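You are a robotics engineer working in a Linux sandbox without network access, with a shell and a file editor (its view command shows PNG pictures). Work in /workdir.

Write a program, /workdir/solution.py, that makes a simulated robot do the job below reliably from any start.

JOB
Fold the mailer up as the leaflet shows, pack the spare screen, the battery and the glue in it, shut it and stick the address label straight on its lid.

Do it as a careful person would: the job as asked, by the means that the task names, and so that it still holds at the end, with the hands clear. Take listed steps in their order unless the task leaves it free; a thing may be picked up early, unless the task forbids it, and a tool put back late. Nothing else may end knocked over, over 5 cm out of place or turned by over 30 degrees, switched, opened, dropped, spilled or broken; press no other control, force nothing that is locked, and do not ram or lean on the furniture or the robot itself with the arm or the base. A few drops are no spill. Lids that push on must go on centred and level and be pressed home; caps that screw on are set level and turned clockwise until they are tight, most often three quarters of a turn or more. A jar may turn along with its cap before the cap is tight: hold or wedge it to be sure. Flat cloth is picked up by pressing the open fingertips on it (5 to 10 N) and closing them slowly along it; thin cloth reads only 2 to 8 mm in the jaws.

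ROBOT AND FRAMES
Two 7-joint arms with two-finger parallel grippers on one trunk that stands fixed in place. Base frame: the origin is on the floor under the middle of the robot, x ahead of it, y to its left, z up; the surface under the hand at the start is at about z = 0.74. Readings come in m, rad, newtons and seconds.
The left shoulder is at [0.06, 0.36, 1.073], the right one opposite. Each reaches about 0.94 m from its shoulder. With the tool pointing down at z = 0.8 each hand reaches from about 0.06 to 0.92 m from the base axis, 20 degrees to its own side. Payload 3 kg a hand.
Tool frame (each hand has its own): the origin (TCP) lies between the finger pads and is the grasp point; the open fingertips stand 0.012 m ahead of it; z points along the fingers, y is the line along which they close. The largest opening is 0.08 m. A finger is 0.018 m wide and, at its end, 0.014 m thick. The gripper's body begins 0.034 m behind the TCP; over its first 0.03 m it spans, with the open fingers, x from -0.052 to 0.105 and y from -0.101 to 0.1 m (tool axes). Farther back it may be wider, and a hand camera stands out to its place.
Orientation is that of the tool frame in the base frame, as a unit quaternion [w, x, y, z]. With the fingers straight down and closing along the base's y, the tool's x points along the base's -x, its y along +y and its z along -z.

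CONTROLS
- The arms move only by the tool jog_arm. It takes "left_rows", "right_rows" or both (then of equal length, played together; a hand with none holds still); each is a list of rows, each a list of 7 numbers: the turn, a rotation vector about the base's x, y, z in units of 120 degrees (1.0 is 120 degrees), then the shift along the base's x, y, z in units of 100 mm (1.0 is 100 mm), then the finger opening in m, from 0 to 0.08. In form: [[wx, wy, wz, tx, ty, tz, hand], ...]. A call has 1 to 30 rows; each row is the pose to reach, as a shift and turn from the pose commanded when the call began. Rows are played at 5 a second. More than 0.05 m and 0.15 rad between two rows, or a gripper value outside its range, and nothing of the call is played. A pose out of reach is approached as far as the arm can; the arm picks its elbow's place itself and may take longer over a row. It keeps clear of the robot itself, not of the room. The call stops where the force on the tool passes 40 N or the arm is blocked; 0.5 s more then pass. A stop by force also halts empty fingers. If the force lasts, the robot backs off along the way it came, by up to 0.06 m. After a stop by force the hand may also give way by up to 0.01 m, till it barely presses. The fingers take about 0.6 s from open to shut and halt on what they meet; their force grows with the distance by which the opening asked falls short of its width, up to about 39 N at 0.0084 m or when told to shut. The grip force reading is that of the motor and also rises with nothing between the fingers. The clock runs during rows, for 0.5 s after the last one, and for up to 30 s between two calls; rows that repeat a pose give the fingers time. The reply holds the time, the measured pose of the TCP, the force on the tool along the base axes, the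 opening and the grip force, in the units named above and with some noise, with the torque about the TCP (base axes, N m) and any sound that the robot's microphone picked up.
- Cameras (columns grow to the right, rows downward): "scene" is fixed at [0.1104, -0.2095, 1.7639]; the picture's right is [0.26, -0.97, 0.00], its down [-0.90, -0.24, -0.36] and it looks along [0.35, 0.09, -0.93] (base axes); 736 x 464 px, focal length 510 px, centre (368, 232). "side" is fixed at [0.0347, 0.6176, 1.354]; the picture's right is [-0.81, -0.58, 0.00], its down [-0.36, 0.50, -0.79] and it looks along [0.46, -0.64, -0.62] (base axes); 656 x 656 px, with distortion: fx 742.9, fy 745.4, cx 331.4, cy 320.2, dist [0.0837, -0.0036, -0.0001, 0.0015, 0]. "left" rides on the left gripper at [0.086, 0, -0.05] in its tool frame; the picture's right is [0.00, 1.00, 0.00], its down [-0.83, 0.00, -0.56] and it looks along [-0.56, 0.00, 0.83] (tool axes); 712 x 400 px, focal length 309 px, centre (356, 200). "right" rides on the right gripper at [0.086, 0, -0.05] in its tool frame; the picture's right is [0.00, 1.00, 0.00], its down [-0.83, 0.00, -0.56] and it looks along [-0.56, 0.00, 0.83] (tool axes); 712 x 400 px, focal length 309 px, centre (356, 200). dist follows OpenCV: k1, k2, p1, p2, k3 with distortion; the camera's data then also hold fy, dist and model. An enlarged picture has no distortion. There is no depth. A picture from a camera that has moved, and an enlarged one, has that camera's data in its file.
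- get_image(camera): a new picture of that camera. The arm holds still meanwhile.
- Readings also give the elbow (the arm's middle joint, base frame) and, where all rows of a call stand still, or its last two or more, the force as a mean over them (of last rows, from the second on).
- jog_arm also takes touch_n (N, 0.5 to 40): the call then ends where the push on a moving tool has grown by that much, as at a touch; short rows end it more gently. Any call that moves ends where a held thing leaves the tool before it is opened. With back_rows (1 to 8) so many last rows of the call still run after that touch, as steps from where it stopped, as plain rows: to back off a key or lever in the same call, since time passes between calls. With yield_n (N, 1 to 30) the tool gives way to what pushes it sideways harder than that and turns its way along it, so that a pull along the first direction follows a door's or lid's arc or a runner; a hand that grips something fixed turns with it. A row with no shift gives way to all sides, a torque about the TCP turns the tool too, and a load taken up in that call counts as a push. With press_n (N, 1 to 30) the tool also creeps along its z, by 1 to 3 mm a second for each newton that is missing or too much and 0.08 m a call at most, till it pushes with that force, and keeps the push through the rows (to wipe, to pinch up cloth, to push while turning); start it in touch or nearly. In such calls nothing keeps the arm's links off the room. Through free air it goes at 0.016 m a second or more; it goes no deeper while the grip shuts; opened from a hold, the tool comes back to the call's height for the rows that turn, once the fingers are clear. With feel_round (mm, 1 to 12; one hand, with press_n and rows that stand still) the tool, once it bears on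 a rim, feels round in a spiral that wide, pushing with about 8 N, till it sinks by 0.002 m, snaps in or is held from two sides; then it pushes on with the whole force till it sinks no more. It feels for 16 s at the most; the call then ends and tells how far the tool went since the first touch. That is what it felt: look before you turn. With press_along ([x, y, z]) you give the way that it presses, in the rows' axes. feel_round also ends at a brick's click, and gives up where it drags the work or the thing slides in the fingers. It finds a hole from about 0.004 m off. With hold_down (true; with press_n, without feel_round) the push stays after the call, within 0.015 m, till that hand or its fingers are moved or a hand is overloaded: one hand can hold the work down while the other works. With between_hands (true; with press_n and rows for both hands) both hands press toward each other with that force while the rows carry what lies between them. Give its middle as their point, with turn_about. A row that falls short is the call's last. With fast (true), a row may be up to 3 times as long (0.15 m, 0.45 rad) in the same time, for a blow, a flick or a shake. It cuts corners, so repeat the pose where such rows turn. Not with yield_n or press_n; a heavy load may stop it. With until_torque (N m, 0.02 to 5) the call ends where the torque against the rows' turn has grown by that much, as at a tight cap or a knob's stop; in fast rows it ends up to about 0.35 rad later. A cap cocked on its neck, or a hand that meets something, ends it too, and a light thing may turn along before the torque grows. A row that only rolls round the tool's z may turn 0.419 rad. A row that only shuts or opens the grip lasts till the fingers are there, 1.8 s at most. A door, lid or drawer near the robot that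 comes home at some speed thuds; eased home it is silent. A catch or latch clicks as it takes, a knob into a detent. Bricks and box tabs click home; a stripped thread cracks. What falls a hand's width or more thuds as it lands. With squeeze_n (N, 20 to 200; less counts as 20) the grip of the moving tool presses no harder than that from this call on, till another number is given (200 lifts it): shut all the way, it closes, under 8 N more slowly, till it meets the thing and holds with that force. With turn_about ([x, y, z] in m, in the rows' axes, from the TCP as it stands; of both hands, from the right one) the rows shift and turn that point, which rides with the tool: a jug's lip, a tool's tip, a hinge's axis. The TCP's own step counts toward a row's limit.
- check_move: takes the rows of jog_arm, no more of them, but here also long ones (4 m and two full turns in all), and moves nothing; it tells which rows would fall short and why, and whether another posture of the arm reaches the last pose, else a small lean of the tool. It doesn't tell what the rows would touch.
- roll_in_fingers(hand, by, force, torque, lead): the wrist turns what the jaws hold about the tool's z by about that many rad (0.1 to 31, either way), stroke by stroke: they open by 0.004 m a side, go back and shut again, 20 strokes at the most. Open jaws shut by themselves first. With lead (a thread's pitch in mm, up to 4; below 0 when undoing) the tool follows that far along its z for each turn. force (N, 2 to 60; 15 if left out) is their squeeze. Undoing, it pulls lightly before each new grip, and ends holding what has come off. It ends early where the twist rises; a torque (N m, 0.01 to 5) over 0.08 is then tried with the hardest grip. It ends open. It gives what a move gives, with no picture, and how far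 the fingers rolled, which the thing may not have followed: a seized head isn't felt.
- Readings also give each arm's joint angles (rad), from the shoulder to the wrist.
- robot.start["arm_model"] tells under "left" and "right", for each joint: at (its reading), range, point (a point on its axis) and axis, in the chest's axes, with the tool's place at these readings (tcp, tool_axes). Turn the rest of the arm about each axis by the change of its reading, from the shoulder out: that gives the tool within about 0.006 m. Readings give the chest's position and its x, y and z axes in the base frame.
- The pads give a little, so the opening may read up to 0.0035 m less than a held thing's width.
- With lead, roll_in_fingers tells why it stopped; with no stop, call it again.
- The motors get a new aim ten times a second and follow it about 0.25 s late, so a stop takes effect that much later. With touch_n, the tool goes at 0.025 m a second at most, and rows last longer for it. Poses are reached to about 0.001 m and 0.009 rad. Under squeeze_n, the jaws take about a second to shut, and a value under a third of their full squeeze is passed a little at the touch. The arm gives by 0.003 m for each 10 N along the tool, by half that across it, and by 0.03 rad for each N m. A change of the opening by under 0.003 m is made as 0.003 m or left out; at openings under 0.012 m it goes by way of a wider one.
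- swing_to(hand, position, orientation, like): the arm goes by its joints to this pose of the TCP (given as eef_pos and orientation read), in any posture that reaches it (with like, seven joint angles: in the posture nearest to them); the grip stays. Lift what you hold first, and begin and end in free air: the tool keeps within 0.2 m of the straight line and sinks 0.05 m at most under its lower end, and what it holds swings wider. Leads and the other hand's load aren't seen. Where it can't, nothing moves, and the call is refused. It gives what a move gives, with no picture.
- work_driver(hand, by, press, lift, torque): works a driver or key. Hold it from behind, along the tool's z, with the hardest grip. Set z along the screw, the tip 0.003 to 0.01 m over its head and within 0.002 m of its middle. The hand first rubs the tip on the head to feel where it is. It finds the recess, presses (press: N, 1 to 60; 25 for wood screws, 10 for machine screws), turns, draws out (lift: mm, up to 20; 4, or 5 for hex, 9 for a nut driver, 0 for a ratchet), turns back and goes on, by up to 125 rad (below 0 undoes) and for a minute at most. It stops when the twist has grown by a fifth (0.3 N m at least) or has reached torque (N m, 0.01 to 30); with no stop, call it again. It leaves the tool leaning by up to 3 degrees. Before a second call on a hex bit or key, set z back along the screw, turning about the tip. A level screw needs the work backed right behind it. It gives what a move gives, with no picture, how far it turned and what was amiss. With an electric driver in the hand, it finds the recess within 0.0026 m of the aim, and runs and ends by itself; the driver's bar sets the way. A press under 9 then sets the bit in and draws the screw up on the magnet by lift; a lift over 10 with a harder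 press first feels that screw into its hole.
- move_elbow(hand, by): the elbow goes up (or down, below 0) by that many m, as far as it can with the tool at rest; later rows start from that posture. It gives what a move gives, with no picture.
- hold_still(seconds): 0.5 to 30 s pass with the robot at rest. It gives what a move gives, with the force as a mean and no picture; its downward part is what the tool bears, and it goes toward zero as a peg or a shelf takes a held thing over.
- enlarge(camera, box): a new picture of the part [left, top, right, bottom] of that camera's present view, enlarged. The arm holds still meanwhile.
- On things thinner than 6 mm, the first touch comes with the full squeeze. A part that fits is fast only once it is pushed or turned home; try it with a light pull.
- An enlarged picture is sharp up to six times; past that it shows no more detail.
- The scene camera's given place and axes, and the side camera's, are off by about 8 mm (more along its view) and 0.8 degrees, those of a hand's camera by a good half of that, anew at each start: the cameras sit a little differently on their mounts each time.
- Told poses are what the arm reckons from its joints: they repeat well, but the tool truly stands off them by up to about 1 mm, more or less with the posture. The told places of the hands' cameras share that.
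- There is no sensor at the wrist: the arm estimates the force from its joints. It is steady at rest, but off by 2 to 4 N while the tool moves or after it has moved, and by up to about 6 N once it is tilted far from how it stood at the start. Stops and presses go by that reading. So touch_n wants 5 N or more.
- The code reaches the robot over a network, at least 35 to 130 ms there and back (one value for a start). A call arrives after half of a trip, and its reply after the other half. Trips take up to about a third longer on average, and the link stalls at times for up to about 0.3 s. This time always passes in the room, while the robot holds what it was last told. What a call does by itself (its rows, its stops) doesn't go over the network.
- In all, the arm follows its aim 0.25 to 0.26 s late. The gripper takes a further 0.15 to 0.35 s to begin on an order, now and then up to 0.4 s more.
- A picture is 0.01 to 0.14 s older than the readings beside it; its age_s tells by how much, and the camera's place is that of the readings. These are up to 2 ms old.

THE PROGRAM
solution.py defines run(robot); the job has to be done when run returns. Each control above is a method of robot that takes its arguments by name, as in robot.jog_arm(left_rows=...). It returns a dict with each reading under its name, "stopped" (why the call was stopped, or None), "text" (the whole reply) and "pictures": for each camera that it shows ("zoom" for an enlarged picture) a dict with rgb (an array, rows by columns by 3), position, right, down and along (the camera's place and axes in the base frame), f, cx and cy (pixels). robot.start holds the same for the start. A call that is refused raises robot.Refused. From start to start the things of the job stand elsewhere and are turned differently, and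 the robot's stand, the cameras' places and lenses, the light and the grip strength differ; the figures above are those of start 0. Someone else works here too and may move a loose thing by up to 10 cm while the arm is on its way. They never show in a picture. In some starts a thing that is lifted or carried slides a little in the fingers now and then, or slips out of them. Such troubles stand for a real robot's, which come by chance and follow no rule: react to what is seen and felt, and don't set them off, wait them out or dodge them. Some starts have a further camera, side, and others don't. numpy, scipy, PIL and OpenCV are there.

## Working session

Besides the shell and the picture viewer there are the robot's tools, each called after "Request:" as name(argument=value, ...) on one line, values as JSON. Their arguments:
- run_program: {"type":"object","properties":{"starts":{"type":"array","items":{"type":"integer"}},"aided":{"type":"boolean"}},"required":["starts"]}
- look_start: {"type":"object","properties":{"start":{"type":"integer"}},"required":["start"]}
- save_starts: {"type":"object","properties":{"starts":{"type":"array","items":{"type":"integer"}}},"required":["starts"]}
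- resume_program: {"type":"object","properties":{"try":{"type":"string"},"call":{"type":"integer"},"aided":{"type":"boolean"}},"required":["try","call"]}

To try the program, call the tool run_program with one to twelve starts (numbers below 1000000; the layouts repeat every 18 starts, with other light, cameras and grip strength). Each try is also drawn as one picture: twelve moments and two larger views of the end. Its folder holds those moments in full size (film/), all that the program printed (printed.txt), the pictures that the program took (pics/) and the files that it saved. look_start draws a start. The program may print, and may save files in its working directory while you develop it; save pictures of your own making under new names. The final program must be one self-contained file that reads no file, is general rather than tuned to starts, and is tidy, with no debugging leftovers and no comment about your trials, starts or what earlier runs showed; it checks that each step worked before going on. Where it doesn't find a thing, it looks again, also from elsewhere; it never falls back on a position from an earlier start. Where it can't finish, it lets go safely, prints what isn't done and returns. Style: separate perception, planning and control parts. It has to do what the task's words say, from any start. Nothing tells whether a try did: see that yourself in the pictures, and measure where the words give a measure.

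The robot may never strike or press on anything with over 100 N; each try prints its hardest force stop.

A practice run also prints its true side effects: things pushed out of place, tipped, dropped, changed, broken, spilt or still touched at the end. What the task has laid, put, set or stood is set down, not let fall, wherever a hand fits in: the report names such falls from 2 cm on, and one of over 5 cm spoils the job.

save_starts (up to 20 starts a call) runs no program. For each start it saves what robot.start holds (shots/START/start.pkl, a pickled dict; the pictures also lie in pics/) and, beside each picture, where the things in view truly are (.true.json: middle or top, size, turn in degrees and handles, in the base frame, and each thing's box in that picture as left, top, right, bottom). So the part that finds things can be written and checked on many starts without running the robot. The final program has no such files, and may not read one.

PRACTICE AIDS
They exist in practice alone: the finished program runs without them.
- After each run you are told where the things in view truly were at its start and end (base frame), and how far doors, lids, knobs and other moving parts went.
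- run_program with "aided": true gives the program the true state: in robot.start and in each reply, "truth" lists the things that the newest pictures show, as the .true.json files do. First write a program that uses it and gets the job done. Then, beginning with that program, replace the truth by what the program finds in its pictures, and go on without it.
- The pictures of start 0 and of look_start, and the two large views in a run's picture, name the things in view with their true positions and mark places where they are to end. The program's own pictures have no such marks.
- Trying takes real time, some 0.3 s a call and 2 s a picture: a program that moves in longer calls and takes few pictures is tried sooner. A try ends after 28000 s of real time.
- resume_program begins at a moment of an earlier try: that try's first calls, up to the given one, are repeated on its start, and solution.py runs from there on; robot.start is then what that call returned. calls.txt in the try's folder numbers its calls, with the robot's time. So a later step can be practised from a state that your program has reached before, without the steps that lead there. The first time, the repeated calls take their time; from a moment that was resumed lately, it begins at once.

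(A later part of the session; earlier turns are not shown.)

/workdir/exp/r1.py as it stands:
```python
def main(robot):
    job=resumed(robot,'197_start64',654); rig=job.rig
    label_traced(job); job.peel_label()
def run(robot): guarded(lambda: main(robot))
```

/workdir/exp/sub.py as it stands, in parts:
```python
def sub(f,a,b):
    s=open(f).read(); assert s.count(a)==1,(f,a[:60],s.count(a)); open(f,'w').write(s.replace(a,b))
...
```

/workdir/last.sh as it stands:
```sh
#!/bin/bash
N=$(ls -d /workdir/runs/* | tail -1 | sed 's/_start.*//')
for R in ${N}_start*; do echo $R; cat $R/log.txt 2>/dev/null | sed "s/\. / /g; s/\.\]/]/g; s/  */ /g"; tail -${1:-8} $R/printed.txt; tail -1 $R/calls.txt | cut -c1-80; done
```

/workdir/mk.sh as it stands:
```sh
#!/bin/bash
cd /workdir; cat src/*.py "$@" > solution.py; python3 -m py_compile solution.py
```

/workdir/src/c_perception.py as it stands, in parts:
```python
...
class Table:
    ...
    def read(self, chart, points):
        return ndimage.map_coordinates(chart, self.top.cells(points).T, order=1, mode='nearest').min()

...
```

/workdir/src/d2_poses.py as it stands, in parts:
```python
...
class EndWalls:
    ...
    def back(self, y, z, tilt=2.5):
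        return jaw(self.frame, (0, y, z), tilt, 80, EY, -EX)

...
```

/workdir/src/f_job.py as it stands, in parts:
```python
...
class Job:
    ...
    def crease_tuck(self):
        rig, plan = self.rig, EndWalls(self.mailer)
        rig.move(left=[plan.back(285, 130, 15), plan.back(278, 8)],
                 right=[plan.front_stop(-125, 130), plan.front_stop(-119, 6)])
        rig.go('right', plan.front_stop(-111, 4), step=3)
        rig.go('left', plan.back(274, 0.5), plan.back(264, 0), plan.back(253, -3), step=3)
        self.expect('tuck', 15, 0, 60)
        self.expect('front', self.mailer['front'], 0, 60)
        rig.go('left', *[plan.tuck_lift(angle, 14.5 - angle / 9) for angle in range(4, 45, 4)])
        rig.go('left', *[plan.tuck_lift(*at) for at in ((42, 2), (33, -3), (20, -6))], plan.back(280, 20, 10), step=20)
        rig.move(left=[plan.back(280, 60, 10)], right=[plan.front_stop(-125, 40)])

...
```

```bash
cd /workdir; cat src/a_geometry.py src/b_model.py src/e_rig.py
```

```text
"""Folds a mailer from its flat blank, packs it, shuts it and sticks the address label on its lid.

Lengths are in mm and angles in degrees. The world frame is the robot's base frame, raised to the table top.
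The mailer's frame lies in the middle of its floor, with x toward its right wall and y toward its back wall.
"""
import contextlib
import itertools
import re
from collections import namedtuple
from functools import partial

import cv2
import numpy as np
from scipy import ndimage, stats
from scipy.spatial.transform import Rotation

# ======================================================================================================
# Geometry
# ======================================================================================================

EX, EY, EZ = np.eye(3)
TABLE_TOP = np.array([0.0, 0.0, 0.74])
HANDS = ('left', 'right')
OTHER = {'left': 'right', 'right': 'left'}
SIGN = {'left': -1, 'right': 1}


class Trouble(Exception):
    """A step has gone wrong."""


def vec(*values):
    return np.array(values, float)


def sin(angle):
    return np.sin(np.radians(angle))


def cos(angle):
    return np.cos(np.radians(angle))


def norm(v):
    return float(np.linalg.norm(v))


def unit(v):
    return np.asarray(v, float) / norm(v)


def wrap(angle, period=360):
    return (angle + period / 2) % period - period / 2


def turn(axis, angle=1.0):
    """The rotation by angle * |axis| about axis."""
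    return cv2.Rodrigues(np.radians(angle * np.asarray(axis, float)))[0]


def turn_between(a, b):
    """The rotation vector that takes the axes a to the axes b."""
    return np.degrees(Rotation.from_matrix(b @ a.T).as_rotvec())


def heading(angle):
    return vec(cos(angle), sin(angle), 0)


def lean(toward, angle):
    return EZ * cos(angle) + unit(toward) * sin(angle)


def rectangle(x0, x1, y0, y1):
    return [(x0, y0), (x1, y0), (x1, y1), (x0, y1)]


class Pose(namedtuple('Pose', 'tip axes opening')):
    """A hand in the world: the point between its fingertips, its tool axes and its opening."""

    def moved(self, shift):
        return self._replace(tip=self.tip + shift)

    def opened(self, opening):
        return self._replace(opening=opening)


class Frame:
    """An upright frame on the table. Mirrored in x, it lets one routine serve either side of the mailer."""

    def __init__(self, x=0.0, y=0.0, yaw=0.0, mirror=1):
        self.origin, self.yaw = vec(x, y, 0), yaw
        self.axes = turn(EZ, yaw) @ np.diag([mirror, 1.0, 1.0])

    def side(self, hand):
        return Frame(*self.origin[:2], self.yaw, SIGN[hand])

    def point(self, p):
        return np.asarray(p, float) @ self.axes.T + self.origin

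    def local(self, p):
        return (np.asarray(p, float) - self.origin) @ self.axes

    def pose(self, tip, up, camera, opening):
        """up leads from the fingertips to the wrist, camera to the side on which the hand's camera rides."""
        z = -self.axes @ unit(up)
        x = self.axes @ camera
        x = unit(x - z * (x @ z))
        return Pose(self.point(tip), np.c_[x, np.cross(z, x), z], opening)

    def shift(self, pose, *by):
        return pose.moved(self.axes @ vec(*by))


WORLD = Frame()


# ======================================================================================================
# Models of the things
# ======================================================================================================

class Part:
    """An upright prism. A panel of the mailer also hangs from a parent, by a crease through a point along an axis."""

    def __init__(self, corners, height, parent=None, crease=None, axis=None):
        self.corners, self.height = np.array(corners, float), height
        self.parent, self.crease, self.axis = parent, crease, axis
        points, tangents = [], []
        for a, b in zip(self.corners, np.roll(self.corners, -1, axis=0)):
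            count = int(norm(b - a) / 6) + 1
            points += [a + (b - a) * (k + 0.5) / count for k in range(count)]
            tangents += [unit(b - a)] * count
        self.edge, self.tangent = np.pad(points, ((0, 0), (0, 1))), np.pad(tangents, ((0, 0), (0, 1)))
        self.solid = np.array([(x, y, z) for z in (0, height) for x, y in self.corners])


CARD = 3.0


def blank_panels():
    def panel(corners, parent, crease, axis, flip=(1, 1)):
        return Part(np.array(corners) * flip, CARD, parent, vec(*crease, CARD / 2), vec(*axis, 0))

    panels = {
        'floor': Part(rectangle(-88, 88, -49, 49), CARD),
        'front': panel(rectangle(-86.5, 86.5, -113, -49), 'floor', (0, -49), (-1, 0)),
        'back': panel(rectangle(-86.5, 86.5, 49, 114), 'floor', (0, 49), (1, 0)),
        'lid': panel(rectangle(-78.5, 78.5, 114, 208.5), 'back', (0, 114), (1, 0)),
        'tuck': panel([(-73, 208.5), (73, 208.5), (73, 248), (67, 261), (52, 267.5), (-52, 267.5), (-67, 261),
                       (-73, 248)], 'lid', (0, 208.5), (1, 0))}
    ear = [(85, 52.6), (126, 52.6), (130, 57), (130, 97), (106, 112), (85, 113)]
    lining = [(160.1, -47), (222.5, -43), (222.5, -9.5), (225.5, -9.5), (225.5, 9.5), (222.5, 9.5), (222.5, 43),
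              (160.1, 47)]
    wing = [(77, 118), (90, 120), (105, 129), (120, 142), (134, 158), (134, 184), (77, 204)]
    for side, s in SIGN.items():
        for name, corners, parent, x, flip_y in (
                ('wall', rectangle(88.4, 153.1, -50.5, 50.5), 'floor', 88.4, 1),
                ('rim', rectangle(153.1, 160.1, -47.5, 47.5), side + ' wall', 153.1, 1),
                ('lining', lining, side + ' rim', 160.1, 1),
                ('front ear', ear, 'front', 85, -1),
                ('back ear', ear, 'back', 85, 1),
                ('wing', wing, 'lid', 77, 1)):
            panels[f'{side} {name}'] = panel(corners, parent, (x * s, 0), (0, -s), (s, flip_y))
    return panels


class Thing(dict):
    """Where a thing lies: its x, y, yaw and perhaps z, and the angles of its creases under the panels' names."""

    def __init__(self, parts, state):
        super().__init__({name: 0.0 for name, part in parts.items() if part.parent}, **state)
        self.parts = parts

    def but(self, changes):
        return Thing(self.parts, {**self, **changes})

    def at(self, frame):
        return self.but(dict(x=frame.origin[0], y=frame.origin[1], yaw=frame.yaw))

    @property
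    def frame(self):
        return Frame(self['x'], self['y'], self['yaw'])

    def placed(self):
        """The axes and the origin of every part, in the world."""
        places = {}
        for name, part in self.parts.items():
            if part.parent is None:
                places[name] = turn(EZ, self['yaw']), vec(self['x'], self['y'], self.get('z', 0))
            else:
                axes, origin = places[part.parent]
                folded = axes @ turn(part.axis, self[name])
                places[name] = folded, origin + (axes - folded) @ part.crease
        return places

    def spot(self, name, *point):
        axes, origin = self.placed()[name]
        return axes @ vec(*point) + origin

    def solids(self):
        return [self.parts[name].solid @ axes.T + origin for name, (axes, origin) in self.placed().items()]

    def outline(self):
        return np.vstack([self.parts[name].edge @ axes.T + origin for name, (axes, origin) in self.placed().items()])


def block(length, width, height, y=0.0):
    return {'body': Part(rectangle(-length / 2, length / 2, y - width / 2, y + width / 2), height)}


def fingers(hand):
    """The corners of two solids that amply hold the fingers of a hand."""
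    corners = np.array([(x, hand.opening / 2 + y, z) for x in (-14, 14) for y, z in ((-4, 4), (19, 4), (-4, -46), (34, -46))])
    return [hand.tip + (corners * (1, side, 1)) @ hand.axes.T for side in (1, -1)]


def side_angles(side, wall, rim, lining):
    return {side + ' wall': wall, side + ' rim': rim, side + ' lining': lining}


# A side wall is locked, or it has sprung back from there, or it has hardly been lifted.
SIDE_STATES = ((90, 90, 90), (43, 25, 45), (70, 60, 60), (20, 15, 35), (2, 5, 60), (2, 5, 20), (0, 0, 8))
PANELS = blank_panels()
BLANK = Thing(PANELS, dict(x=0.0, y=0.0, yaw=0.0))
ITEM_SIZES = {'spare screen': (132, 58, 16), 'battery': (85, 48, 16), 'glue': (115, 24, 18)}
ITEM_COLOURS = {'spare screen': 'orange', 'battery': 'blue', 'glue': 'pale'}
LABEL = block(60, 85, 0)
LABEL_END = block(60, 25, 0, y=30)
FEEDER_HEIGHT = 75
FEEDER = block(120, 118, FEEDER_HEIGHT, y=40)


# ======================================================================================================
# Control: the arms
# ======================================================================================================

class Rig:
    """Moves the hands through poses and takes pictures."""
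    TIP_AHEAD = 12.0
    MAX_ROWS = 30
    GIVE = vec(0.15, 0.15, 0.3)     # mm for each newton, along the tool's axes

    def __init__(self, robot):
        self.robot = robot
        self.reply = robot.hold_still(seconds=0.5)
        self.aim = {hand: self.measured(hand) for hand in HANDS}
        self.clicks = 0

    def measured(self, hand):
        w, x, y, z = self.reply[hand + '_orientation']
        axes = Rotation.from_quat([x, y, z, w]).as_matrix()
        tcp = (np.array(self.reply[hand + '_eef_pos']) - TABLE_TOP) * 1000
        return Pose(tcp + self.TIP_AHEAD * axes[:, 2], axes, np.clip(self.reply[hand + '_opening'] * 1000, 0, 80))

    def force(self, hand):
        return np.array(self.reply[hand + '_contact_force'])

    def tcp(self, pose):
        return pose.tip - self.TIP_AHEAD * pose.axes[:, 2]

    def rows(self, hand, path):
        start = self.aim[hand]
        return [[*map(float, turn_between(start.axes, pose.axes) / 120),
                 *map(float, (self.tcp(pose) - self.tcp(start)) / 100), float(pose.opening) / 1000] for pose in path]

    def sampled(self, hand, poses, step):
        """The way through the poses, cut into pieces that are short enough for one row each."""
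        path, last = [], self.aim[hand]
        for pose in poses:
            spin = turn_between(last.axes, pose.axes)
            count = max(1, int(np.ceil(max(norm(pose.tip - last.tip) / step, norm(spin) / 7) - 1e-9)))
            span = min(335, norm(wrist(hand, last)), norm(wrist(hand, pose)))
            path += [kept_from_shoulder(hand, Pose(last.tip + (pose.tip - last.tip) * part, turn(spin, part) @ last.axes, pose.opening), span)
                     for part in np.linspace(0, 1, count + 1)[1:]]
            last = pose
        return path

    def move(self, step=32, carrying=False, **named):
        """Takes a list of poses for either hand or both, and options of jog_arm."""
        paths = {hand: self.sampled(hand, named.pop(hand), step) for hand in HANDS if hand in named}
        count = max(map(len, paths.values()))
        paths = {hand: path + path[-1:] * (count - len(path)) for hand, path in paths.items()}
        interruptions = 0
        while any(paths.values()):
            rows = {hand + '_rows': self.rows(hand, path[:self.MAX_ROWS]) for hand, path in paths.items()}
            self.jog(**rows, **named)
            self.clicks += 'click' in self.reply['text']
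            short = max(norm(self.measured(hand).tip - path[:self.MAX_ROWS][-1].tip) for hand, path in paths.items())
            stopped = self.reply['stopped'] or ('out of reach' in self.reply['text'] and short > 8 and 'out of reach')
            if stopped:
                paths = self.after_stop(paths)
                interruptions += 1
                jolted = [hand for hand in HANDS if hand not in paths and f'({hand} hand)' in stopped]
                if interruptions > 4 or not (jolted or ('left the tool' in stopped and not carrying)):
                    raise Trouble('a move was cut short: ' + re.split('[;]| [(]the ', stopped)[0])
                for hand in jolted:
                    self.press_again(hand)
                continue
            for hand, path in paths.items():
                self.aim[hand] = path[:self.MAX_ROWS][-1]
                paths[hand] = path[self.MAX_ROWS:]

    def jog(self, **arguments):
        try:
            self.reply = self.robot.jog_arm(**arguments)
        except self.robot.Refused as refusal:
            raise Trouble(f'a move was refused: {refusal}') from refusal

    def after_stop(self, paths):
        """Reckons the aims from where the hands stand and how they are loaded. Returns what is left of the paths."""
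        for hand in paths:
            here = self.measured(hand)
            self.aim[hand] = here.moved(-here.axes @ (self.GIVE * (self.force(hand) @ here.axes)))
        done = min(range(min(self.MAX_ROWS, *map(len, paths.values()))),
                   key=lambda i: sum(norm(path[i].tip - self.aim[hand].tip) for hand, path in paths.items()))
        return {hand: path[done:] for hand, path in paths.items()}

    def press_again(self, hand):
        """A hand that holds the work down gives way at a jolt. This brings it back."""
        aim = self.aim[hand]
        self.after_stop({hand: [aim]})
        self.go(hand, aim, step=1.5)

    def go(self, hand, *poses, **options):
        return self.move(**{hand: list(poses)}, **options)

    def push(self, hand, *poses, **options):
        """Moves as far as the hand gets. Returns how far short of the last pose it has stopped."""
        with contextlib.suppress(Trouble):
            self.go(hand, *poses, **options)
        return norm(self.aim[hand].tip - poses[-1].tip)

    def feel(self, hand, *poses, **options):
        """Moves gently, till the hand touches something."""
        return self.push(hand, *poses, touch_n=8, step=5, **options)

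    def swing(self, hand, pose, like):
        """Goes to a pose by the joints, in the posture nearest to `like`. Returns whether it has got there."""
        x, y, z, w = map(float, Rotation.from_matrix(pose.axes).as_quat())
        try:
            self.reply = self.robot.swing_to(hand=hand, position=list(map(float, self.tcp(pose) / 1000 + TABLE_TOP)),
                                             orientation=[w, x, y, z], like=list(like))
        except self.robot.Refused:
            return False
        self.aim[hand] = self.measured(hand) if self.reply['stopped'] else pose.opened(self.aim[hand].opening)
        return not self.reply['stopped']

    def set_jaws(self, hand, opening, **options):
        self.go(hand, self.aim[hand].opened(opening), **options)

    def wait(self, seconds):
        self.reply = self.robot.hold_still(seconds=seconds)

    def picture(self, camera):
        return self.robot.get_image(camera=camera)['pictures'][camera]
```

```bash
cd /workdir; ls runs/199_start74 runs/199_start74/film | head -60; sed -n 168,222p runs/199_start74/calls.txt | cut -c1-220; cat exp/dbg.py
```

```text
runs/199_start74:
calls.txt
film
film.png
log.txt
pics
printed.txt
solution.py
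state107.pkl
state124.pkl
state152.pkl
state168.pkl
state186.pkl
state202.pkl
state218.pkl
state234.pkl
state250.pkl
state266.pkl
state282.pkl
state302.pkl
state321.pkl
state338.pkl
state358.pkl
state374.pkl
state394.pkl
state410.pkl
state424.pkl
state440.pkl
state460.pkl
state536.pkl
state556.pkl
state573.pkl
state590.pkl
state623.pkl
state656.pkl
state687.pkl
state7.pkl
state710.pkl
state758.pkl
state777.pkl
state82.pkl
table.npz
truth107.pkl
truth124.pkl
truth152.pkl
truth168.pkl
truth186.pkl
truth202.pkl
truth218.pkl
truth234.pkl
truth250.pkl
truth266.pkl
truth282.pkl
truth302.pkl
truth321.pkl
truth338.pkl
truth358.pkl
truth374.pkl
truth394.pkl
truth410.pkl
168 271.1 s jog_arm
169 275.2 s jog_arm
170 277.4 s jog_arm
171 279.4 s jog_arm
172 282.3 s jog_arm
173 283.3 s jog_arm
174 284.6 s jog_arm
175 286.5 s jog_arm
176 287.5 s jog_arm
177 290.1 s jog_arm
178 291.9 s swing_to
179 294.7 s swing_to
180 297.2 s jog_arm
181 297.3 s get_image
182 297.4 s get_image
183 299.5 s jog_arm
184 299.6 s get_image
185 299.6 s get_image
186 303.3 s jog_arm
187 308.2 s jog_arm
188 310.1 s jog_arm
189 312.8 s jog_arm
190 315.6 s jog_arm
191 317.5 s jog_arm
192 318.4 s jog_arm
193 321.1 s jog_arm
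194 324.1 s swing_to
195 326.0 s swing_to
196 329.3 s jog_arm
197 329.3 s get_image
198 329.4 s get_image
199 331.7 s jog_arm
200 331.8 s get_image
201 331.9 s get_image
202 334.8 s jog_arm
203 338.9 s jog_arm
204 340.1 s jog_arm
205 342.8 s jog_arm
206 346.3 s jog_arm
207 348.1 s jog_arm
208 349.0 s jog_arm
209 351.7 s jog_arm
210 354.7 s swing_to
211 356.6 s swing_to
212 359.1 s jog_arm
213 359.2 s get_image
214 359.2 s get_image
215 361.5 s jog_arm
216 361.6 s get_image
217 361.7 s get_image
218 364.6 s jog_arm
219 368.7 s jog_arm
220 369.9 s jog_arm
221 372.6 s jog_arm
222 375.4 s jog_arm


# ---------------- development only
import builtins, pickle, time, sys
np.set_printoptions(precision=0, suppress=True, linewidth=200)
_log=open('log.txt','w',buffering=1)
def log(*a): builtins.print(*a,file=_log)
_NAMES={'front wall':'front','back wall':'back','lid':'lid','tuck flap':'tuck'}
for _s in HANDS:
    for _a,_b in (('front ear','front ear'),('back ear','back ear'),('outer wall','wall'),('wall top','rim'),('inner wall','lining'),('lid wing','wing')): _NAMES[f'{_s} {_a}']=f'{_s} {_b}'
def short(n): return {'front':'F','back':'B','lid':'LID','tuck':'T'}.get(n) or n[0].upper()+{'front ear':'fe','back ear':'be','wall':'ow','rim':'top','lining':'iw','wing':'wing'}[n.split(' ',1)[1]]
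def arm_balls(model,q,side):
    R=np.eye(3); t=np.zeros(3); P=[]; Ax=[]
    for p,a,d in zip(np.array(model['point']),np.array(model['axis']),np.array(q)-model['at']):
        P.append(R@p+t); Ax.append(R@a); Rj=turn(a,np.degrees(d)); t=t+R@(p-Rj@p); R=R@Rj
    tcp=R@np.array(model['tcp'])+t; up=unit(P[6]-tcp); w=P[5]; f=Ax[4]*np.sign(Ax[4]@(P[3]-w)); s=-Ax[5]*side
    caps={'elbow':(P[3]-Ax[3]*0.06,P[3]+Ax[3]*0.06,0.06),'fore':(w+f*0.36,w+f*0.2,0.06),'blade':(w+f*0.2+s*0.06,w+s*0.085,0.042),'l6':(w+s*0.05,w-s*0.0,0.055),'l7':(tcp+up*0.11,tcp+up*0.25,0.047)}
    out={k:(np.linspace(a,b,9),r) for k,(a,b,r) in caps.items()}
    y=R@np.array(model['tool_axes'])[1]; out['hand']=(np.linspace(tcp+up*0.07-y*0.075,tcp+up*0.07+y*0.075,9),0.03)
    return out
class Spy:
    """counts calls, keeps the newest truth, notes forces, joint limits and the gap between the arms"""
    def __init__(s,robot,n=0):
        s.robot=robot; s.start=robot.start; s.Refused=robot.Refused; s.n=n; s.T={}; s.fresh={}; s.fmax=0; s.gap=(999,''); s.lim=(9,''); s.last=robot.start
        s.arms=robot.start.get('arm_model') or pickle.load(open('/workdir/shots/0/start.pkl','rb'))['arm_model']
    def __getattr__(s,name):
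        def call(**k):
            r=getattr(s.robot,name)(**k); s.n+=1
            for t in r.get('truth',[]): s.T[t['name']]=t; s.fresh[t['name']]=s.n
            if r.get('stopped'): log(f'  #{s.n} STOP',r['stopped'][:130])
            if name!='check_move' and 'out of reach' in r['text']: log(f'  #{s.n}',[l[:200] for l in r['text'].split('\n') if 'reach' in l])
            for l in r['text'].split('\n'):
                if 'heard' in l: log(f'  #{s.n}',l[:80])
            if 'left_eef_pos' in r:
                s.last=r; s.fmax=max(s.fmax,*[norm(r[h+'_contact_force']) for h in HANDS])
                a,b=(arm_balls(s.arms[h],r[h+'_joint angles'],g) for h,g in (('left',1),('right',-1)))
                s.gap=min(s.gap,*[(round(1000*(np.linalg.norm(A[:,None]-B,axis=2).min()-ra-rb)),f'{i}/{j}#{s.n}') for i,(A,ra) in a.items() for j,(B,rb) in b.items()])
                for h in HANDS:
                    q=np.array(r[h+'_joint angles']); lo,hi=np.array(s.arms[h]['range']).T; m=np.minimum(q-lo,hi-q); s.lim=min(s.lim,(round(float(m.min()),2),f'{h[0]}q{m.argmin()+1}#{s.n}'))
            if TRACE and name in('jog_arm','hold_still'): log(f'    #{s.n}',*[f'{h[0]}F{np.array(r[h+"_contact_force"])}o{r[h+"_opening"]*1000:.0f}' for h in HANDS],s.angles(s.n))
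            return r
        return call
    def true(s,since): return {_NAMES[n[7:]]:t['now'] for n,t in s.T.items() if 'now' in t and s.fresh[n]>=since}
    def angles(s,since): return ' '.join(f'{short(k)}={v:.0f}' for k,v in s.true(since).items() if abs(v)>1.5)
TRACE=False
Rig.joints=lambda s,h: list(s.reply[h+'_joint angles'])
_look=Job.look; _track=track; _shares=[]
def track(*a,**k):
    r=_track(*a,**k); _shares.append(0 if r is None else filling(r,a[1],'card')); return r
def look(self,*a,**k):
    choices=list(self.unsure); unsure={n for o in choices for d in o for n in d}; before=self.mailer; _look(self,*a,**k); spy=self.rig.robot; m=self.mailer; T=spy.true(spy.n-8); t=spy.T.get('mailer')
    s=f"#{spy.n} look {m['x']:.0f},{m['y']:.0f},{wrap(m['yaw']):.0f} s{_shares[-1]:.2f}"
    if t and spy.fresh['mailer']>=spy.n-8: s+=f" err {m['x']-t['centre'][0]*1000:.0f},{m['y']-t['centre'][1]*1000:.0f},{wrap(m['yaw']-t['yaw']):.0f}"+(f" tilt{t['tilt']}" if t['tilt'] else '')
    s+=' '+' '.join(f'{short(k)}={m[k]:.0f}'+(f'({T[k]:.0f})' if k in T else '') for k in PANELS if k in m and (k in unsure or (k in T and abs(T[k]-m[k])>5)))
    s+=f' |F{spy.fmax:.0f}'+(f' gap{spy.gap}' if spy.gap[0]<30 else '')+(f' lim{spy.lim}' if spy.lim[0]<0.15 else ''); spy.fmax=0; spy.gap=(999,''); spy.lim=(9,'')
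    if m['tuck']>45 and m['lid']<0 and m['left wing']>60: s+=' in '+','.join('%.2f'%filling(Thing(block(*ITEM_SIZES[n]),dict(z=STOWAGE[n].floor)).at(m.frame),self.views,ITEM_COLOURS[n]) for n in STOWAGE)
    log(s); self.saved[spy.n]=pickle.dumps({k:v for k,v in self.__dict__.items() if k in('mailer','label','crosswise','square','items','cameras','busy','lid_home')})
    open(f'state{spy.n}.pkl','wb').write(self.saved[spy.n]); pickle.dump((before,choices,T,t),open(f'truth{spy.n}.pkl','wb'))
Job.look=look; Job.saved={}
def _announce(name):
    f=getattr(Job,name)
    def g(self,*a,**k):
        log(f'#{self.rig.robot.n} {name}',*[x for x in a if isinstance(x,(str,int))]); return f(self,*a,**k)
    setattr(Job,name,g)
for _n in list(Job.__dict__):
    if _n.split('_')[0] in('crease','straighten','raise','carry','fold','lock','set','bend','pack','shut','stick','press','peel','withdraw') and _n not in('carry','press_rim'): _announce(_n)
_survey=Job.survey
def survey(self):
    _survey(self); T=self.rig.robot.T
    e=lambda b,n,p: vec(b['x']-T[n]['centre'][0]*1000,b['y']-T[n]['centre'][1]*1000,wrap(b['yaw']-T[n]['yaw'],p)) if n in T else ''
    log('survey',e(self.mailer,'mailer',360),*[e(i,n,180) for n,i in self.items.items()],e(self.label,'address label',360),'places',*[(p['x'],p['y'],round(self.table.room(p.outline()))) for p in (self.crosswise,self.square)])
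    pickle.dump({k:v for k,v in self.__dict__.items() if k in('mailer','label','crosswise','square','items','cameras')},open(f'state{self.rig.robot.n}.pkl','wb'))
    t=self.table; np.savez_compressed('table.npz',free=t.free.astype('f2'),inward=t.inward.astype('f2'))
Job.survey=survey
_update=Job.update
def update(self,name,seen):
    d=_update(self,name,seen); spy=self.rig.robot; t=spy.T.get(name); i=self.items[name]
    e=vec(i['x']-t['centre'][0]*1000,i['y']-t['centre'][1]*1000,wrap(i['yaw']-t['yaw'],180)) if t else vec(0,0,0)
    if d>15 or abs(e).max()>7: log(f'located #{spy.n} {name} moved {d:.0f} err',e)
    return d
Job.update=update
import types
_m=sys.modules.setdefault('jobmod',types.ModuleType('jobmod'))
for _c in (Thing,Part,Camera): _c.__module__='jobmod'; setattr(_m,_c.__name__,_c)
_run=run
def run(robot): guarded(lambda: _run(Spy(robot)))
RESUME=None
def resumed(robot,folder,n):
    import glob
    folder=glob.glob(f'/workdir/runs/{folder}')[0]
    job=Job(Spy(robot,n)); job.__dict__.update(pickle.load(open(f'{folder}/state{n}.pkl','rb')))
    t=job.table=Table.__new__(Table); t.top=TopView([]); d=np.load(f'{folder}/table.npz'); t.free,t.inward=d['free'].astype(float),d['inward'].astype(float)
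    np.savez_compressed('table.npz',**d)
    return job
def tell(job,tag=''):
    rig=job.rig; spy=rig.robot; f=job.mailer.frame; t=spy.T['mailer']
    log(f'#{spy.n}',tag,*[f'{h[0]}e{f.local(rig.measured(h).tip)-f.local(rig.aim[h].tip)}F{f.axes.T@rig.force(h)}o{rig.measured(h).opening:.1f}g{rig.reply[h+"_gripper_force"]:.0f}' for h in HANDS if norm(rig.force(h))>5.5],
        f"box{f.local(np.array(t['centre'])*1000-(0,0,740))}y{wrap(t['yaw']-f.yaw):.0f}t{t['tilt']}",spy.angles(spy.n),f'gap{spy.gap}' if spy.gap[0]<40 else ''); spy.gap=(999,'')
def go_on(job,first):
    S=job.steps(); job.look()
    for s in S[[i for i,s in enumerate(S) if first in s.name][0]:]: job.achieve(s)
    log('ALL DONE')
_fl=find_laid_label
def find_laid_label(parts,frame,*a):
    r=_fl(parts,frame,*a)
    if r: log('laid',np.round(frame.local(r.frame.origin)[:2]),round(r['yaw']-frame.yaw,1))
    return r
def guarded(f):
    try: f()
    except Trouble as e: log('TROUBLE',e)
def traced(job):
    move=job.rig.move
    def m(*a,**k):
        try: return move(*a,**k)
        finally: tell(job,' '.join(f'{h[0]}{job.mailer.frame.side(h).local(k[h][-1].tip)}' for h in HANDS if h in k))
    job.rig.move=m
def q(rig,tag=''): log(tag,*[f"{h[0]}{np.round(np.array(rig.joints(h))*100)}" for h in HANDS])
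def probe(job,hand='left'):
    rig=job.rig; f=job.mailer.frame.side(hand); p=rig.aim[hand]
    Rig.move(rig,**{hand:[p.moved(EZ*max(0,120-p.tip[2])),f.pose((30,-90,110),vec(0.2,-0.3,1),-EY,30)]}); tell(job,'probe')
def qtraced(job,*hands):
    move=job.rig.move
    def m(*a,**k):
        try: return move(*a,**k)
        finally: log(f'#{job.rig.robot.n}',*[f"{h[0]}{job.mailer.frame.side(h).local(k[h][-1].tip)}q{np.round(np.array(job.rig.joints(h))*100)}".replace('.','') for h in hands if h in k])
    job.rig.move=m
_plh=Job.press_lining_home
def plh(self,hand):
    _plh(self,hand); T=self.rig.robot.true(self.rig.robot.n); log('rim %s/%s'%tuple(round(T.get(f'{hand} {p}',-1)) for p in('rim','lining')))
Job.press_lining_home=plh
def ears(job):
    """F and B from the ears' true middles"""
    spy=job.rig.robot; t=spy.T['mailer']; f=Frame(t['centre'][0]*1000,t['centre'][1]*1000,t['yaw']); out=''
    for w,s in (('front',-1),('back',1)):
        P=[f.local(np.array(spy.T[n]['centre'])*1000-(0,0,740)) for h in HANDS if spy.fresh.get(n:=f'mailer {h} {w} ear',0)>=spy.n]
        if P: p=np.mean(P,axis=0); out+=f' {w[0].upper()}~{np.degrees(np.arctan2(p[2]-1.5,s*p[1]-49))-35.4:.0f}'
    return out
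def stepwise(job,**k):
    """every pose of a move in a call of its own"""
    move=job.rig.move
    def m(**k):
        P={h:k.pop(h) for h in HANDS if h in k}
        for i in range(max(map(len,P.values()))):
            try: move(**{h:[p[min(i,len(p)-1)]] for h,p in P.items()},**k)
            finally: tell(job,' '.join(f'{h[0]}{job.mailer.frame.side(h).local(p[min(i,len(p)-1)].tip)}' for h,p in P.items())+ears(job))
    job.rig.move=m
def label_traced(job):
    move=job.rig.move
    def m(*a,**k):
        try: return move(*a,**k)
        finally:
            rig=job.rig; spy=rig.robot; t=spy.T.get('address label'); f=job.label.frame if rig.aim['right'].tip[1]<-200 else job.mailer.frame
            log(f'#{spy.n}',*[f"{h[0]}{f.local(rig.measured(h).tip)}o{rig.measured(h).opening:.1f}F{f.axes.T@rig.force(h)}" for h in HANDS if h in k],
                t and spy.fresh['address label']==spy.n and f"label {np.round(f.local(np.array(t['centre'])*1000-(0,0,740)),1).tolist()} y{wrap(t['yaw']-f.yaw):.0f} t{t['tilt']}",f'gap{spy.gap}' if spy.gap[0]<40 else ''); spy.gap=(999,'')
    job.rig.move=m
```

```bash
cd /workdir; grep -h -B1 -A1 "crease_tuck" runs/19[79]_start*/log.txt runs/18[3-9]_start*/log.txt runs/17*_start*/log.txt | grep look | cut -c1-120 | head -120; cat res.sh
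```

```text
#180 look 540,125,-1 s0.96 err 1,-0,-1 F=17(16) |F20
#196 look 540,126,-1 s0.97 err 1,-0,0 F=18(17) T=16(14) |F22 lim(0.09, 'lq7#185')
#205 look 484,9,2 s0.96 err -1,-2,0 F=17(16) |F21
#221 look 484,8,2 s0.96 err -1,-2,0 F=17(17) T=12(11) |F25 lim(0.06, 'lq7#210')
#151 look 589,-34,-0 s0.97 err 1,-0,-0 F=19(17) |F21
#167 look 588,-32,-0 s0.97 err 1,-0,-0 F=18(17) T=13(13) |F22
#120 look 584,11,-2 s0.96 err -1,0,-0 F=17(15) |F19
#136 look 584,13,-2 s0.96 err -1,0,-0 F=17(16) T=11(11) |F21
#143 look 489,-35,0 s0.96 err 0,1,0 F=17(18) |F23
#159 look 489,-33,0 s0.96 err -0,1,0 F=17(17) T=14(13) |F25
#170 look 590,45,-0 s0.97 err 1,-0,-0 F=18(18) |F20
#186 look 590,45,-0 s0.97 err 2,-1,-0 F=18(17) T=16(13) |F19 lim(0.12, 'lq7#175')
#186 look 640,-31,2 s0.97 err 3,-1,-0 F=16(15) |F18
#202 look 640,-29,2 s0.97 err 3,-1,0 F=17(16) T=0(0) |F23
#218 look 639,-28,2 s0.97 err 2,-1,0 F=17(16) T=1(0) |F21
#234 look 640,-26,2 s0.97 err 2,-1,0 F=17(16) T=0(0) |F24
#250 look 640,-24,3 s0.97 err 2,-1,1 F=17(16) T=0(0) |F24
#266 look 640,-22,3 s0.97 err 2,-0,-0 F=18(16) T=0(0) |F23
#282 look 640,-20,3 s0.97 err 2,-1,-0 F=17(16) T=10(10) |F24
#158 look 585,-28,3 s0.96 err 0,-1,-0 F=18(18) |F18
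#174 look 585,-27,3 s0.96 err 0,-1,-0 F=18(18) T=14(13) |F24
#115 look 544,-35,0 s0.97 err 2,-1,0 F=18(18) |F24
#131 look 543,-34,1 s0.97 err 2,-1,1 F=19(18) T=13(13) |F24
#158 look 542,-34,0 s0.96 err 1,0,0 F=18(17) |F25
#174 look 541,-32,1 s0.96 err -0,0,1 F=18(17) T=15(14) |F23
#184 look 587,-111,2 s0.97 err 0,-1,-0 F=18(17) |F19
#200 look 587,-111,2 s0.97 err 0,-1,-0 F=18(18) T=15(13) |F22
#137 look 537,-31,-0 s0.96 err -0,1,-0 F=17(17) |F23
#153 look 536,-29,-0 s0.96 err -1,0,-0 F=17(17) T=14(13) |F22
#125 look 449,-28,-2 s0.97 err 2,0,0 F=18(17) |F23
#141 look 449,-26,-1 s0.97 err 2,0,1 F=18(17) T=14(13) |F26 lim(0.03, 'lq7#130')
#177 look 540,126,-0 s0.96 err 1,-0,-0 F=18(17) |F24
#193 look 539,128,-0 s0.96 err 1,0,-0 F=19(17) T=16(14) |F22 lim(0.1, 'lq7#182')
#174 look 540,124,-1 s0.97 err 0,-1,0 F=19(17) |F21
#190 look 540,125,-1 s0.97 err 1,-0,0 F=18(17) T=15(14) |F21 lim(0.12, 'lq7#179')
#207 look 486,17,1 s0.96 err -1,-2,0 F=16(16) |F23
#223 look 485,17,1 s0.96 err -2,-2,0 F=17(16) T=10(10) |F25 lim(0.07, 'lq7#212')
#183 look 528,-88,2 s0.97 err 1,1,0 F=16(16) |F23
#199 look 527,-86,2 s0.97 err 1,1,0 F=16(16) T=15(13) |F25
#118 look 585,10,-2 s0.96 err -0,-0,-0 F=17(15) |F21
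#134 look 585,12,-2 s0.97 err -0,-0,-0 F=17(16) T=15(14) |F21
#106 look 630,-4,0 s0.97 err 2,-0,0 F=17(16) |F22
#122 look 630,-1,0 s0.97 err 2,-0,0 F=17(16) T=15(14) |F21
#157 look 591,-35,0 s0.97 err 0,0,0 F=17(16) |F18
#173 look 591,-33,0 s0.97 err 1,-0,0 F=17(16) T=17(14) |F23
#173 look 590,-34,1 s0.96 err 0,1,1 F=16(16) |F17
#189 look 589,-31,1 s0.96 err 0,1,1 F=18(16) T=17(13) |F23
#233 look 586,-116,-1 s0.97 err 1,0,-0 F=24(23) |F16
#249 look 586,-116,-2 s0.97 err -0,-0,-1 F=24(23) T=2(0) |F21
#265 look 586,-117,-2 s0.97 err 0,-1,0 F=24(22) T=2(0) |F19
#281 look 587,-116,-2 s0.97 err 1,1,-0 F=24(23) T=13(11) |F22
#127 look 537,-6,3 s0.97 err 1,1,0 F=18(16) |F21
#143 look 536,-4,3 s0.97 err 0,0,0 F=18(17) T=15(13) |F25
#171 look 591,54,-0 s0.97 err 1,-0,1 F=17(16) |F19
#187 look 590,56,-0 s0.97 err 1,-0,-0 F=17(16) T=13(12) |F21 lim(0.11, 'lq7#176')
#196 look 589,-104,-0 s0.97 err 0,-0,-0 F=16(15) |F16
#143 look 491,-37,1 s0.96 err 1,-0,-0 F=17(17) |F25
#159 look 491,-37,0 s0.96 err 1,-1,0 F=17(17) T=15(13) |F27
#171 look 591,56,0 s0.97 err 1,0,0 F=15(15) |F19
#187 look 591,59,0 s0.97 err 1,-0,0 F=16(15) T=12(11) |F21 lim(0.11, 'lq7#176')
#184 look 641,-32,3 s0.97 err 1,-2,0 F=15(15) |F21
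#200 look 642,-31,3 s0.97 err 1,-1,0 F=16(16) T=11(10) |F21
#165 look 546,-22,1 s0.97 err 1,-2,-1 F=17(16) |F23
#181 look 546,-23,1 s0.97 err 0,-2,-0 F=17(16) T=15(14) |F25
#130 look 540,-35,0 s0.96 err 1,-1,0 F=16(16) |F22
#146 look 540,-34,0 s0.96 err 1,-1,0 F=16(16) T=15(14) |F25
#152 look 536,-31,-3 s0.97 err 1,-1,-1 F=17(17) |F19
#168 look 536,-31,-3 s0.97 err 0,-1,-1 F=17(17) T=16(13) |F21
#!/bin/bash
# res.sh folder n 'python statements'
cd /workdir; cat > exp/r1.py <<EOT
def main(robot):
    job=resumed(robot,'$1',$2); rig=job.rig
    ${3:-go_on(job,"crease the front")}
def run(robot): guarded(lambda: main(robot))
EOT
./mk.sh exp/dbg.py exp/r1.py
```

```bash
cd /workdir; ./res.sh 199_start74 186 "job.look(); stepwise(job); job.crease_tuck()"
```

```text
(no output)
```

Request:
resume_program(try="199_start74", call=186, aided=true)

```text
start 74: the program ran to its end; ended at 339 s after 33 calls; force stops 1, the hardest at 40 N; side effects: none; picture: runs/200_start74/film.png
truly, at the start (base frame, m): mailer middle [0.545, -0.087, 0.741], turned -106.0 degrees; spare screen middle [0.489, 0.268, 0.748], turned -91.0 degrees; mailer inside top [0.549, -0.088, 0.743], turned -106.0 degrees; battery middle [0.759, 0.155, 0.748], turned 168.0 degrees; glue middle [0.662, 0.393, 0.749], turned 37.0 degrees; address label middle [0.553, -0.402, 0.815], turned -57.0 degrees; mailer right back ear middle [0.593, -0.211, 0.741], turned to 0.0 degrees (shut 90.0, open 0.0); mailer back wall middle [0.624, -0.109, 0.741], turned to -0.0 degrees (shut 90.0, open 0.0); mailer right lid wing middle [0.672, -0.228, 0.741], turned to 0.0 degrees (shut 90.0, open 0.0); mailer right outer wall middle [0.512, -0.203, 0.741], turned to -0.0 degrees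 (shut 90.0, open 0.0); mailer lid middle [0.7, -0.131, 0.741], turned to -0.0 degrees (shut 90.0, open 0.0); mailer right wall top middle [0.502, -0.238, 0.741], turned to -0.0 degrees (shut 90.0, open 0.0); mailer right inner wall middle [0.493, -0.271, 0.741], turned to -0.0 degrees (shut 90.0, open 0.0); label feeder middle [0.587, -0.379, 0.777], turned -57.0 degrees; mailer right front ear middle [0.439, -0.167, 0.741], turned to -0.0 degrees (shut 90.0, open 0.0); mailer left back ear middle [0.651, -0.006, 0.741], turned to 0.0 degrees (shut 90.0, open 0.0)
truly, at the end (base frame, m): mailer middle [0.638, -0.027, 0.742], turned 2.0 degrees; spare screen middle [0.5, 0.52, 0.748], turned -90.0 degrees; mailer inside top [0.638, -0.023, 0.743], turned 2.0 degrees; battery middle [0.74, 0.56, 0.748], turned 179.0 degrees; glue middle [0.66, 0.441, 0.749], turned 179.0 degrees; address label middle [0.553, -0.402, 0.815], turned -57.0 degrees; mailer front wall middle [0.64, -0.107, 0.75], turned to 15.4 degrees (shut 90.0, open 0.0); mailer tuck flap middle [0.63, 0.21, 0.742], turned to 0.1 degrees (shut 90.0, open 0.0); mailer lid middle [0.633, 0.134, 0.741], turned to 0.0 degrees (shut 90.0, open 0.0); mailer right front ear middle [0.746, -0.103, 0.75], turned to 0.1 degrees (shut 90.0, open 0.0); mailer left front ear middle [0.534, -0.109, 0.75], turned to 0.0 degrees (shut 90.0, open 0.0); mailer right lid wing middle [0.733, 0.137, 0.742], turned to 0.1 degrees (shut 90.0, open 0.0); mailer left lid wing middle [0.532, 0.13, 0.742], turned to 0.1 degrees (shut 90.0, open 0.0); mailer back wall middle [0.635, 0.055, 0.742], turned to -0.0 degrees (shut 90.0, open 0.0); mailer right outer wall middle [0.759, -0.023, 0.742], turned to 0.0 degrees (shut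 90.0, open 0.0); mailer left outer wall middle [0.517, -0.031, 0.742], turned to 0.0 degrees (shut 90.0, open 0.0)
truly, parts that move: mailer right back ear turns from 90 (shut) to 0 (open) degrees: 0 at the start, 0 to 0.1 on the way, 0.1 at the end; mailer back wall turns from 90 (shut) to 0 (open) degrees: -0 at the start, -0.1 to -0 on the way, -0 at the end; mailer right lid wing turns from 90 (shut) to 0 (open) degrees: 0 at the start, 0 to 0.1 on the way, 0.1 at the end; mailer right outer wall turns from 90 (shut) to 0 (open) degrees: -0 at the start, -0 to 0.1 on the way, 0 at the end; mailer lid turns from 90 (shut) to 0 (open) degrees: -0 at the start, -0 to 0.1 on the way, 0 at the end; mailer right wall top turns from 90 (shut) to 0 (open) degrees: -0 at the start, -0 to 0.2 on the way, 0.2 at the end; mailer right inner wall turns from 90 (shut) to 0 (open) degrees: -0 at the start, -0 to -0 on the way, -0 at the end; mailer right front ear turns from 90 (shut) to 0 (open) degrees: -0 at the start, -0 to 0.1 on the way, 0.1 at the end
```

```bash
cd /workdir; ./last.sh | cut -c1-220
```

```text
/workdir/runs/200_start74
#197 look 640,-30,2 s0.97 err 3,-0,-0 |F3
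#197 crease_tuck
#198 l[ 0 246 140] r[ 0 -134 130] F~-20 box[-3 1 2]y0t0 F=15 
#199 l[ -0 238 10] r[ -0 -127 6] F~-20 box[-3 1 2]y0t0 F=15 
#200 r[ 0 -119 4] F~-19 box[-3 2 1]y0t0 F=15 
#201 l[ -0 234 2] F~-20 box[-3 3 2]y0t0 F=15 
#202 l[ 0 224 2] F~-20 le[0 3 1]F[-1 6 5]o79.9g0 box[-2 1 2]y0t0 F=15 
#203 l[ 0 213 -1] F~-19 le[2 9 3]F[-3 19 11]o80.0g0 re[ 1 -6 1]F[ -0 -11 4]o59.8g0 box[-1 -5 2]y0t0 F=16 
#204 l[ -0 213 0] F~-20 le[2 8 3]F[-2 19 10]o79.9g0 re[ 1 -7 2]F[ -2 -12 4]o59.8g0 box[-1 -6 2]y0t0 T=2 F=17 
#205 l[ 0 213 2] F~-20 le[2 7 3]F[-0 17 9]o79.9g0 re[ 1 -7 2]F[ -1 -12 4]o59.8g0 box[-1 -6 2]y0t0 T=5 F=17 
#206 l[ -0 213 4] F~-20 le[2 7 3]F[ 1 17 8]o79.9g0 re[ 1 -7 2]F[ -1 -13 4]o59.8g0 box[-1 -6 2]y0t0 T=8 F=17 
#207 l[ 0 213 6] F~-20 le[2 7 2]F[-0 18 7]o79.9g0 re[ 1 -7 2]F[ -1 -12 4]o59.8g0 box[-1 -6 1]y0t0 T=11 F=17 
#208 l[ 0 213 7] F~-20 le[2 7 2]F[-0 17 9]o79.9g0 re[ 1 -7 2]F[ -1 -12 4]o59.8g0 box[-1 -6 1]y0t0 T=14 F=17 
#209 l[ -0 212 9] F~-19 le[1 2 3]F[-1 8 8]o79.0g0 re[ 1 -5 1]F[ -1 -10 3]o59.8g0 box[-1 -5 2]y0t0 F=17 
#210 l[ 0 211 12] F~-20 B~-34 box[-2 2 2]y0t0 F=16 
#211 l[ -0 209 16] F~-19 B~-34 box[-2 3 2]y0t0 F=15 
#212 l[ 0 208 19] F~-19 B~-34 box[-2 3 2]y0t0 F=15 
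#213 l[ -0 206 22] F~-19 B~-34 box[-2 3 2]y0t0 F=15 
#214 l[ 0 204 24] F~-19 B~-34 box[-2 3 2]y0t0 F=15 
#215 l[ 0 211 28] F~-19 B~-34 box[-2 3 2]y0t0 F=15 
#216 l[ 0 221 24] F~-19 box[-2 3 2]y0t0 F=15 
#217 l[ -0 230 12] F~-19 box[-2 4 2]y0t0 F=15 
#218 l[ 0 241 27] F~-20 box[-2 4 2]y0t0 F=15 
#219 l[ 0 241 67] r[ 0 -134 40] F~-20 box[-2 4 2]y0t0 F=15 
219 339.4 s jog_arm
```

```bash
cd /workdir; cat exp/sub.py; python3 - <<'E'
exec(open('/workdir/exp/sub.py').read())
sub(J,"plan.back(274, 0.5), plan.back(264, 0), plan.back(253, -3), step=3)","plan.back(275, -1.5), plan.back(264, -2), plan.back(253, -3), step=3)")
E
./res.sh 199_start74 186 "job.look(); stepwise(job); job.crease_tuck()"
```

```text
def sub(f,a,b):
    s=open(f).read(); assert s.count(a)==1,(f,a[:60],s.count(a)); open(f,'w').write(s.replace(a,b))
def between(f,a,b,new):
    s=open(f).read(); assert s.count(a)==1,(f,a,s.count(a)); i=s.index(a); j=s.index(b,i) if b else len(s); open(f,'w').write(s[:i]+new+s[j:])
J='/workdir/src/f_job.py'; P='/workdir/src/c_perception.py'; L='/workdir/src/d1_layout.py'; Q='/workdir/src/d2_poses.py'; R='/workdir/src/e_rig.py'; M='/workdir/src/b_model.py'; G='/workdir/src/a_geometry.py'; D='/workdir/exp/dbg.py'
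```

Request:
resume_program(try="199_start74", call=186, aided=true)

```text
start 74: the program ran to its end; ended at 338 s after 33 calls; force stops 0; side effects: none; picture: runs/201_start74/film.png
truly, at the start (base frame, m): mailer middle [0.545, -0.087, 0.741], turned -106.0 degrees; spare screen middle [0.489, 0.268, 0.748], turned -91.0 degrees; mailer inside top [0.549, -0.088, 0.743], turned -106.0 degrees; battery middle [0.759, 0.155, 0.748], turned 168.0 degrees; glue middle [0.662, 0.393, 0.749], turned 37.0 degrees; address label middle [0.553, -0.402, 0.815], turned -57.0 degrees; mailer right back ear middle [0.593, -0.211, 0.741], turned to 0.0 degrees (shut 90.0, open 0.0); mailer back wall middle [0.624, -0.109, 0.741], turned to -0.0 degrees (shut 90.0, open 0.0); mailer right lid wing middle [0.672, -0.228, 0.741], turned to 0.0 degrees (shut 90.0, open 0.0); mailer right outer wall middle [0.512, -0.203, 0.741], turned to -0.0 degrees (shut 90.0, open 0.0); mailer lid middle [0.7, -0.131, 0.741], turned to -0.0 degrees (shut 90.0, open 0.0); mailer right wall top middle [0.502, -0.238, 0.741], turned to -0.0 degrees (shut 90.0, open 0.0); mailer right inner wall middle [0.493, -0.271, 0.741], turned to -0.0 degrees (shut 90.0, open 0.0); label feeder middle [0.587, -0.379, 0.777], turned -57.0 degrees; mailer right front ear middle [0.439, -0.167, 0.741], turned to -0.0 degrees (shut 90.0, open 0.0); mailer left back ear middle [0.651, -0.006, 0.741], turned to 0.0 degrees (shut 90.0, open 0.0)
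truly, at the end (base frame, m): mailer middle [0.637, -0.028, 0.742], turned 2.0 degrees; spare screen middle [0.5, 0.52, 0.748], turned -90.0 degrees; mailer inside top [0.637, -0.024, 0.743], turned 2.0 degrees; battery middle [0.74, 0.56, 0.748], turned 179.0 degrees; glue middle [0.66, 0.441, 0.749], turned 179.0 degrees; address label middle [0.553, -0.402, 0.815], turned -57.0 degrees; mailer front wall middle [0.64, -0.108, 0.75], turned to 15.3 degrees (shut 90.0, open 0.0); mailer tuck flap middle [0.63, 0.21, 0.742], turned to 0.5 degrees (shut 90.0, open 0.0); mailer lid middle [0.632, 0.134, 0.742], turned to 0.0 degrees (shut 90.0, open 0.0); mailer right front ear middle [0.746, -0.103, 0.75], turned to 0.1 degrees (shut 90.0, open 0.0); mailer left front ear middle [0.533, -0.11, 0.75], turned to 0.0 degrees (shut 90.0, open 0.0); mailer right lid wing middle [0.733, 0.136, 0.742], turned to 0.2 degrees (shut 90.0, open 0.0); mailer left lid wing middle [0.532, 0.13, 0.742], turned to 0.2 degrees (shut 90.0, open 0.0); mailer back wall middle [0.635, 0.054, 0.742], turned to -0.1 degrees (shut 90.0, open 0.0); mailer right outer wall middle [0.758, -0.024, 0.742], turned to 0.0 degrees (shut 90.0, open 0.0); mailer left outer wall middle [0.516, -0.031, 0.742], turned to 0.0 degrees (shut 90.0, open 0.0)
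truly, parts that move: mailer right back ear turns from 90 (shut) to 0 (open) degrees: 0 at the start, 0 to 0.1 on the way, 0.1 at the end; mailer back wall turns from 90 (shut) to 0 (open) degrees: -0 at the start, -0.1 to -0 on the way, -0.1 at the end; mailer right lid wing turns from 90 (shut) to 0 (open) degrees: 0 at the start, 0 to 0.2 on the way, 0.2 at the end; mailer right outer wall turns from 90 (shut) to 0 (open) degrees: -0 at the start, -0 to -0 on the way, 0 at the end; mailer lid turns from 90 (shut) to 0 (open) degrees: -0 at the start, -0 to 0.1 on the way, 0 at the end; mailer right wall top turns from 90 (shut) to 0 (open) degrees: -0 at the start, -0 to 0.2 on the way, 0.2 at the end; mailer right inner wall turns from 90 (shut) to 0 (open) degrees: -0 at the start, -0 to -0 on the way, -0 at the end; mailer right front ear turns from 90 (shut) to 0 (open) degrees: -0 at the start, -0 to 0.1 on the way, 0.1 at the end
```

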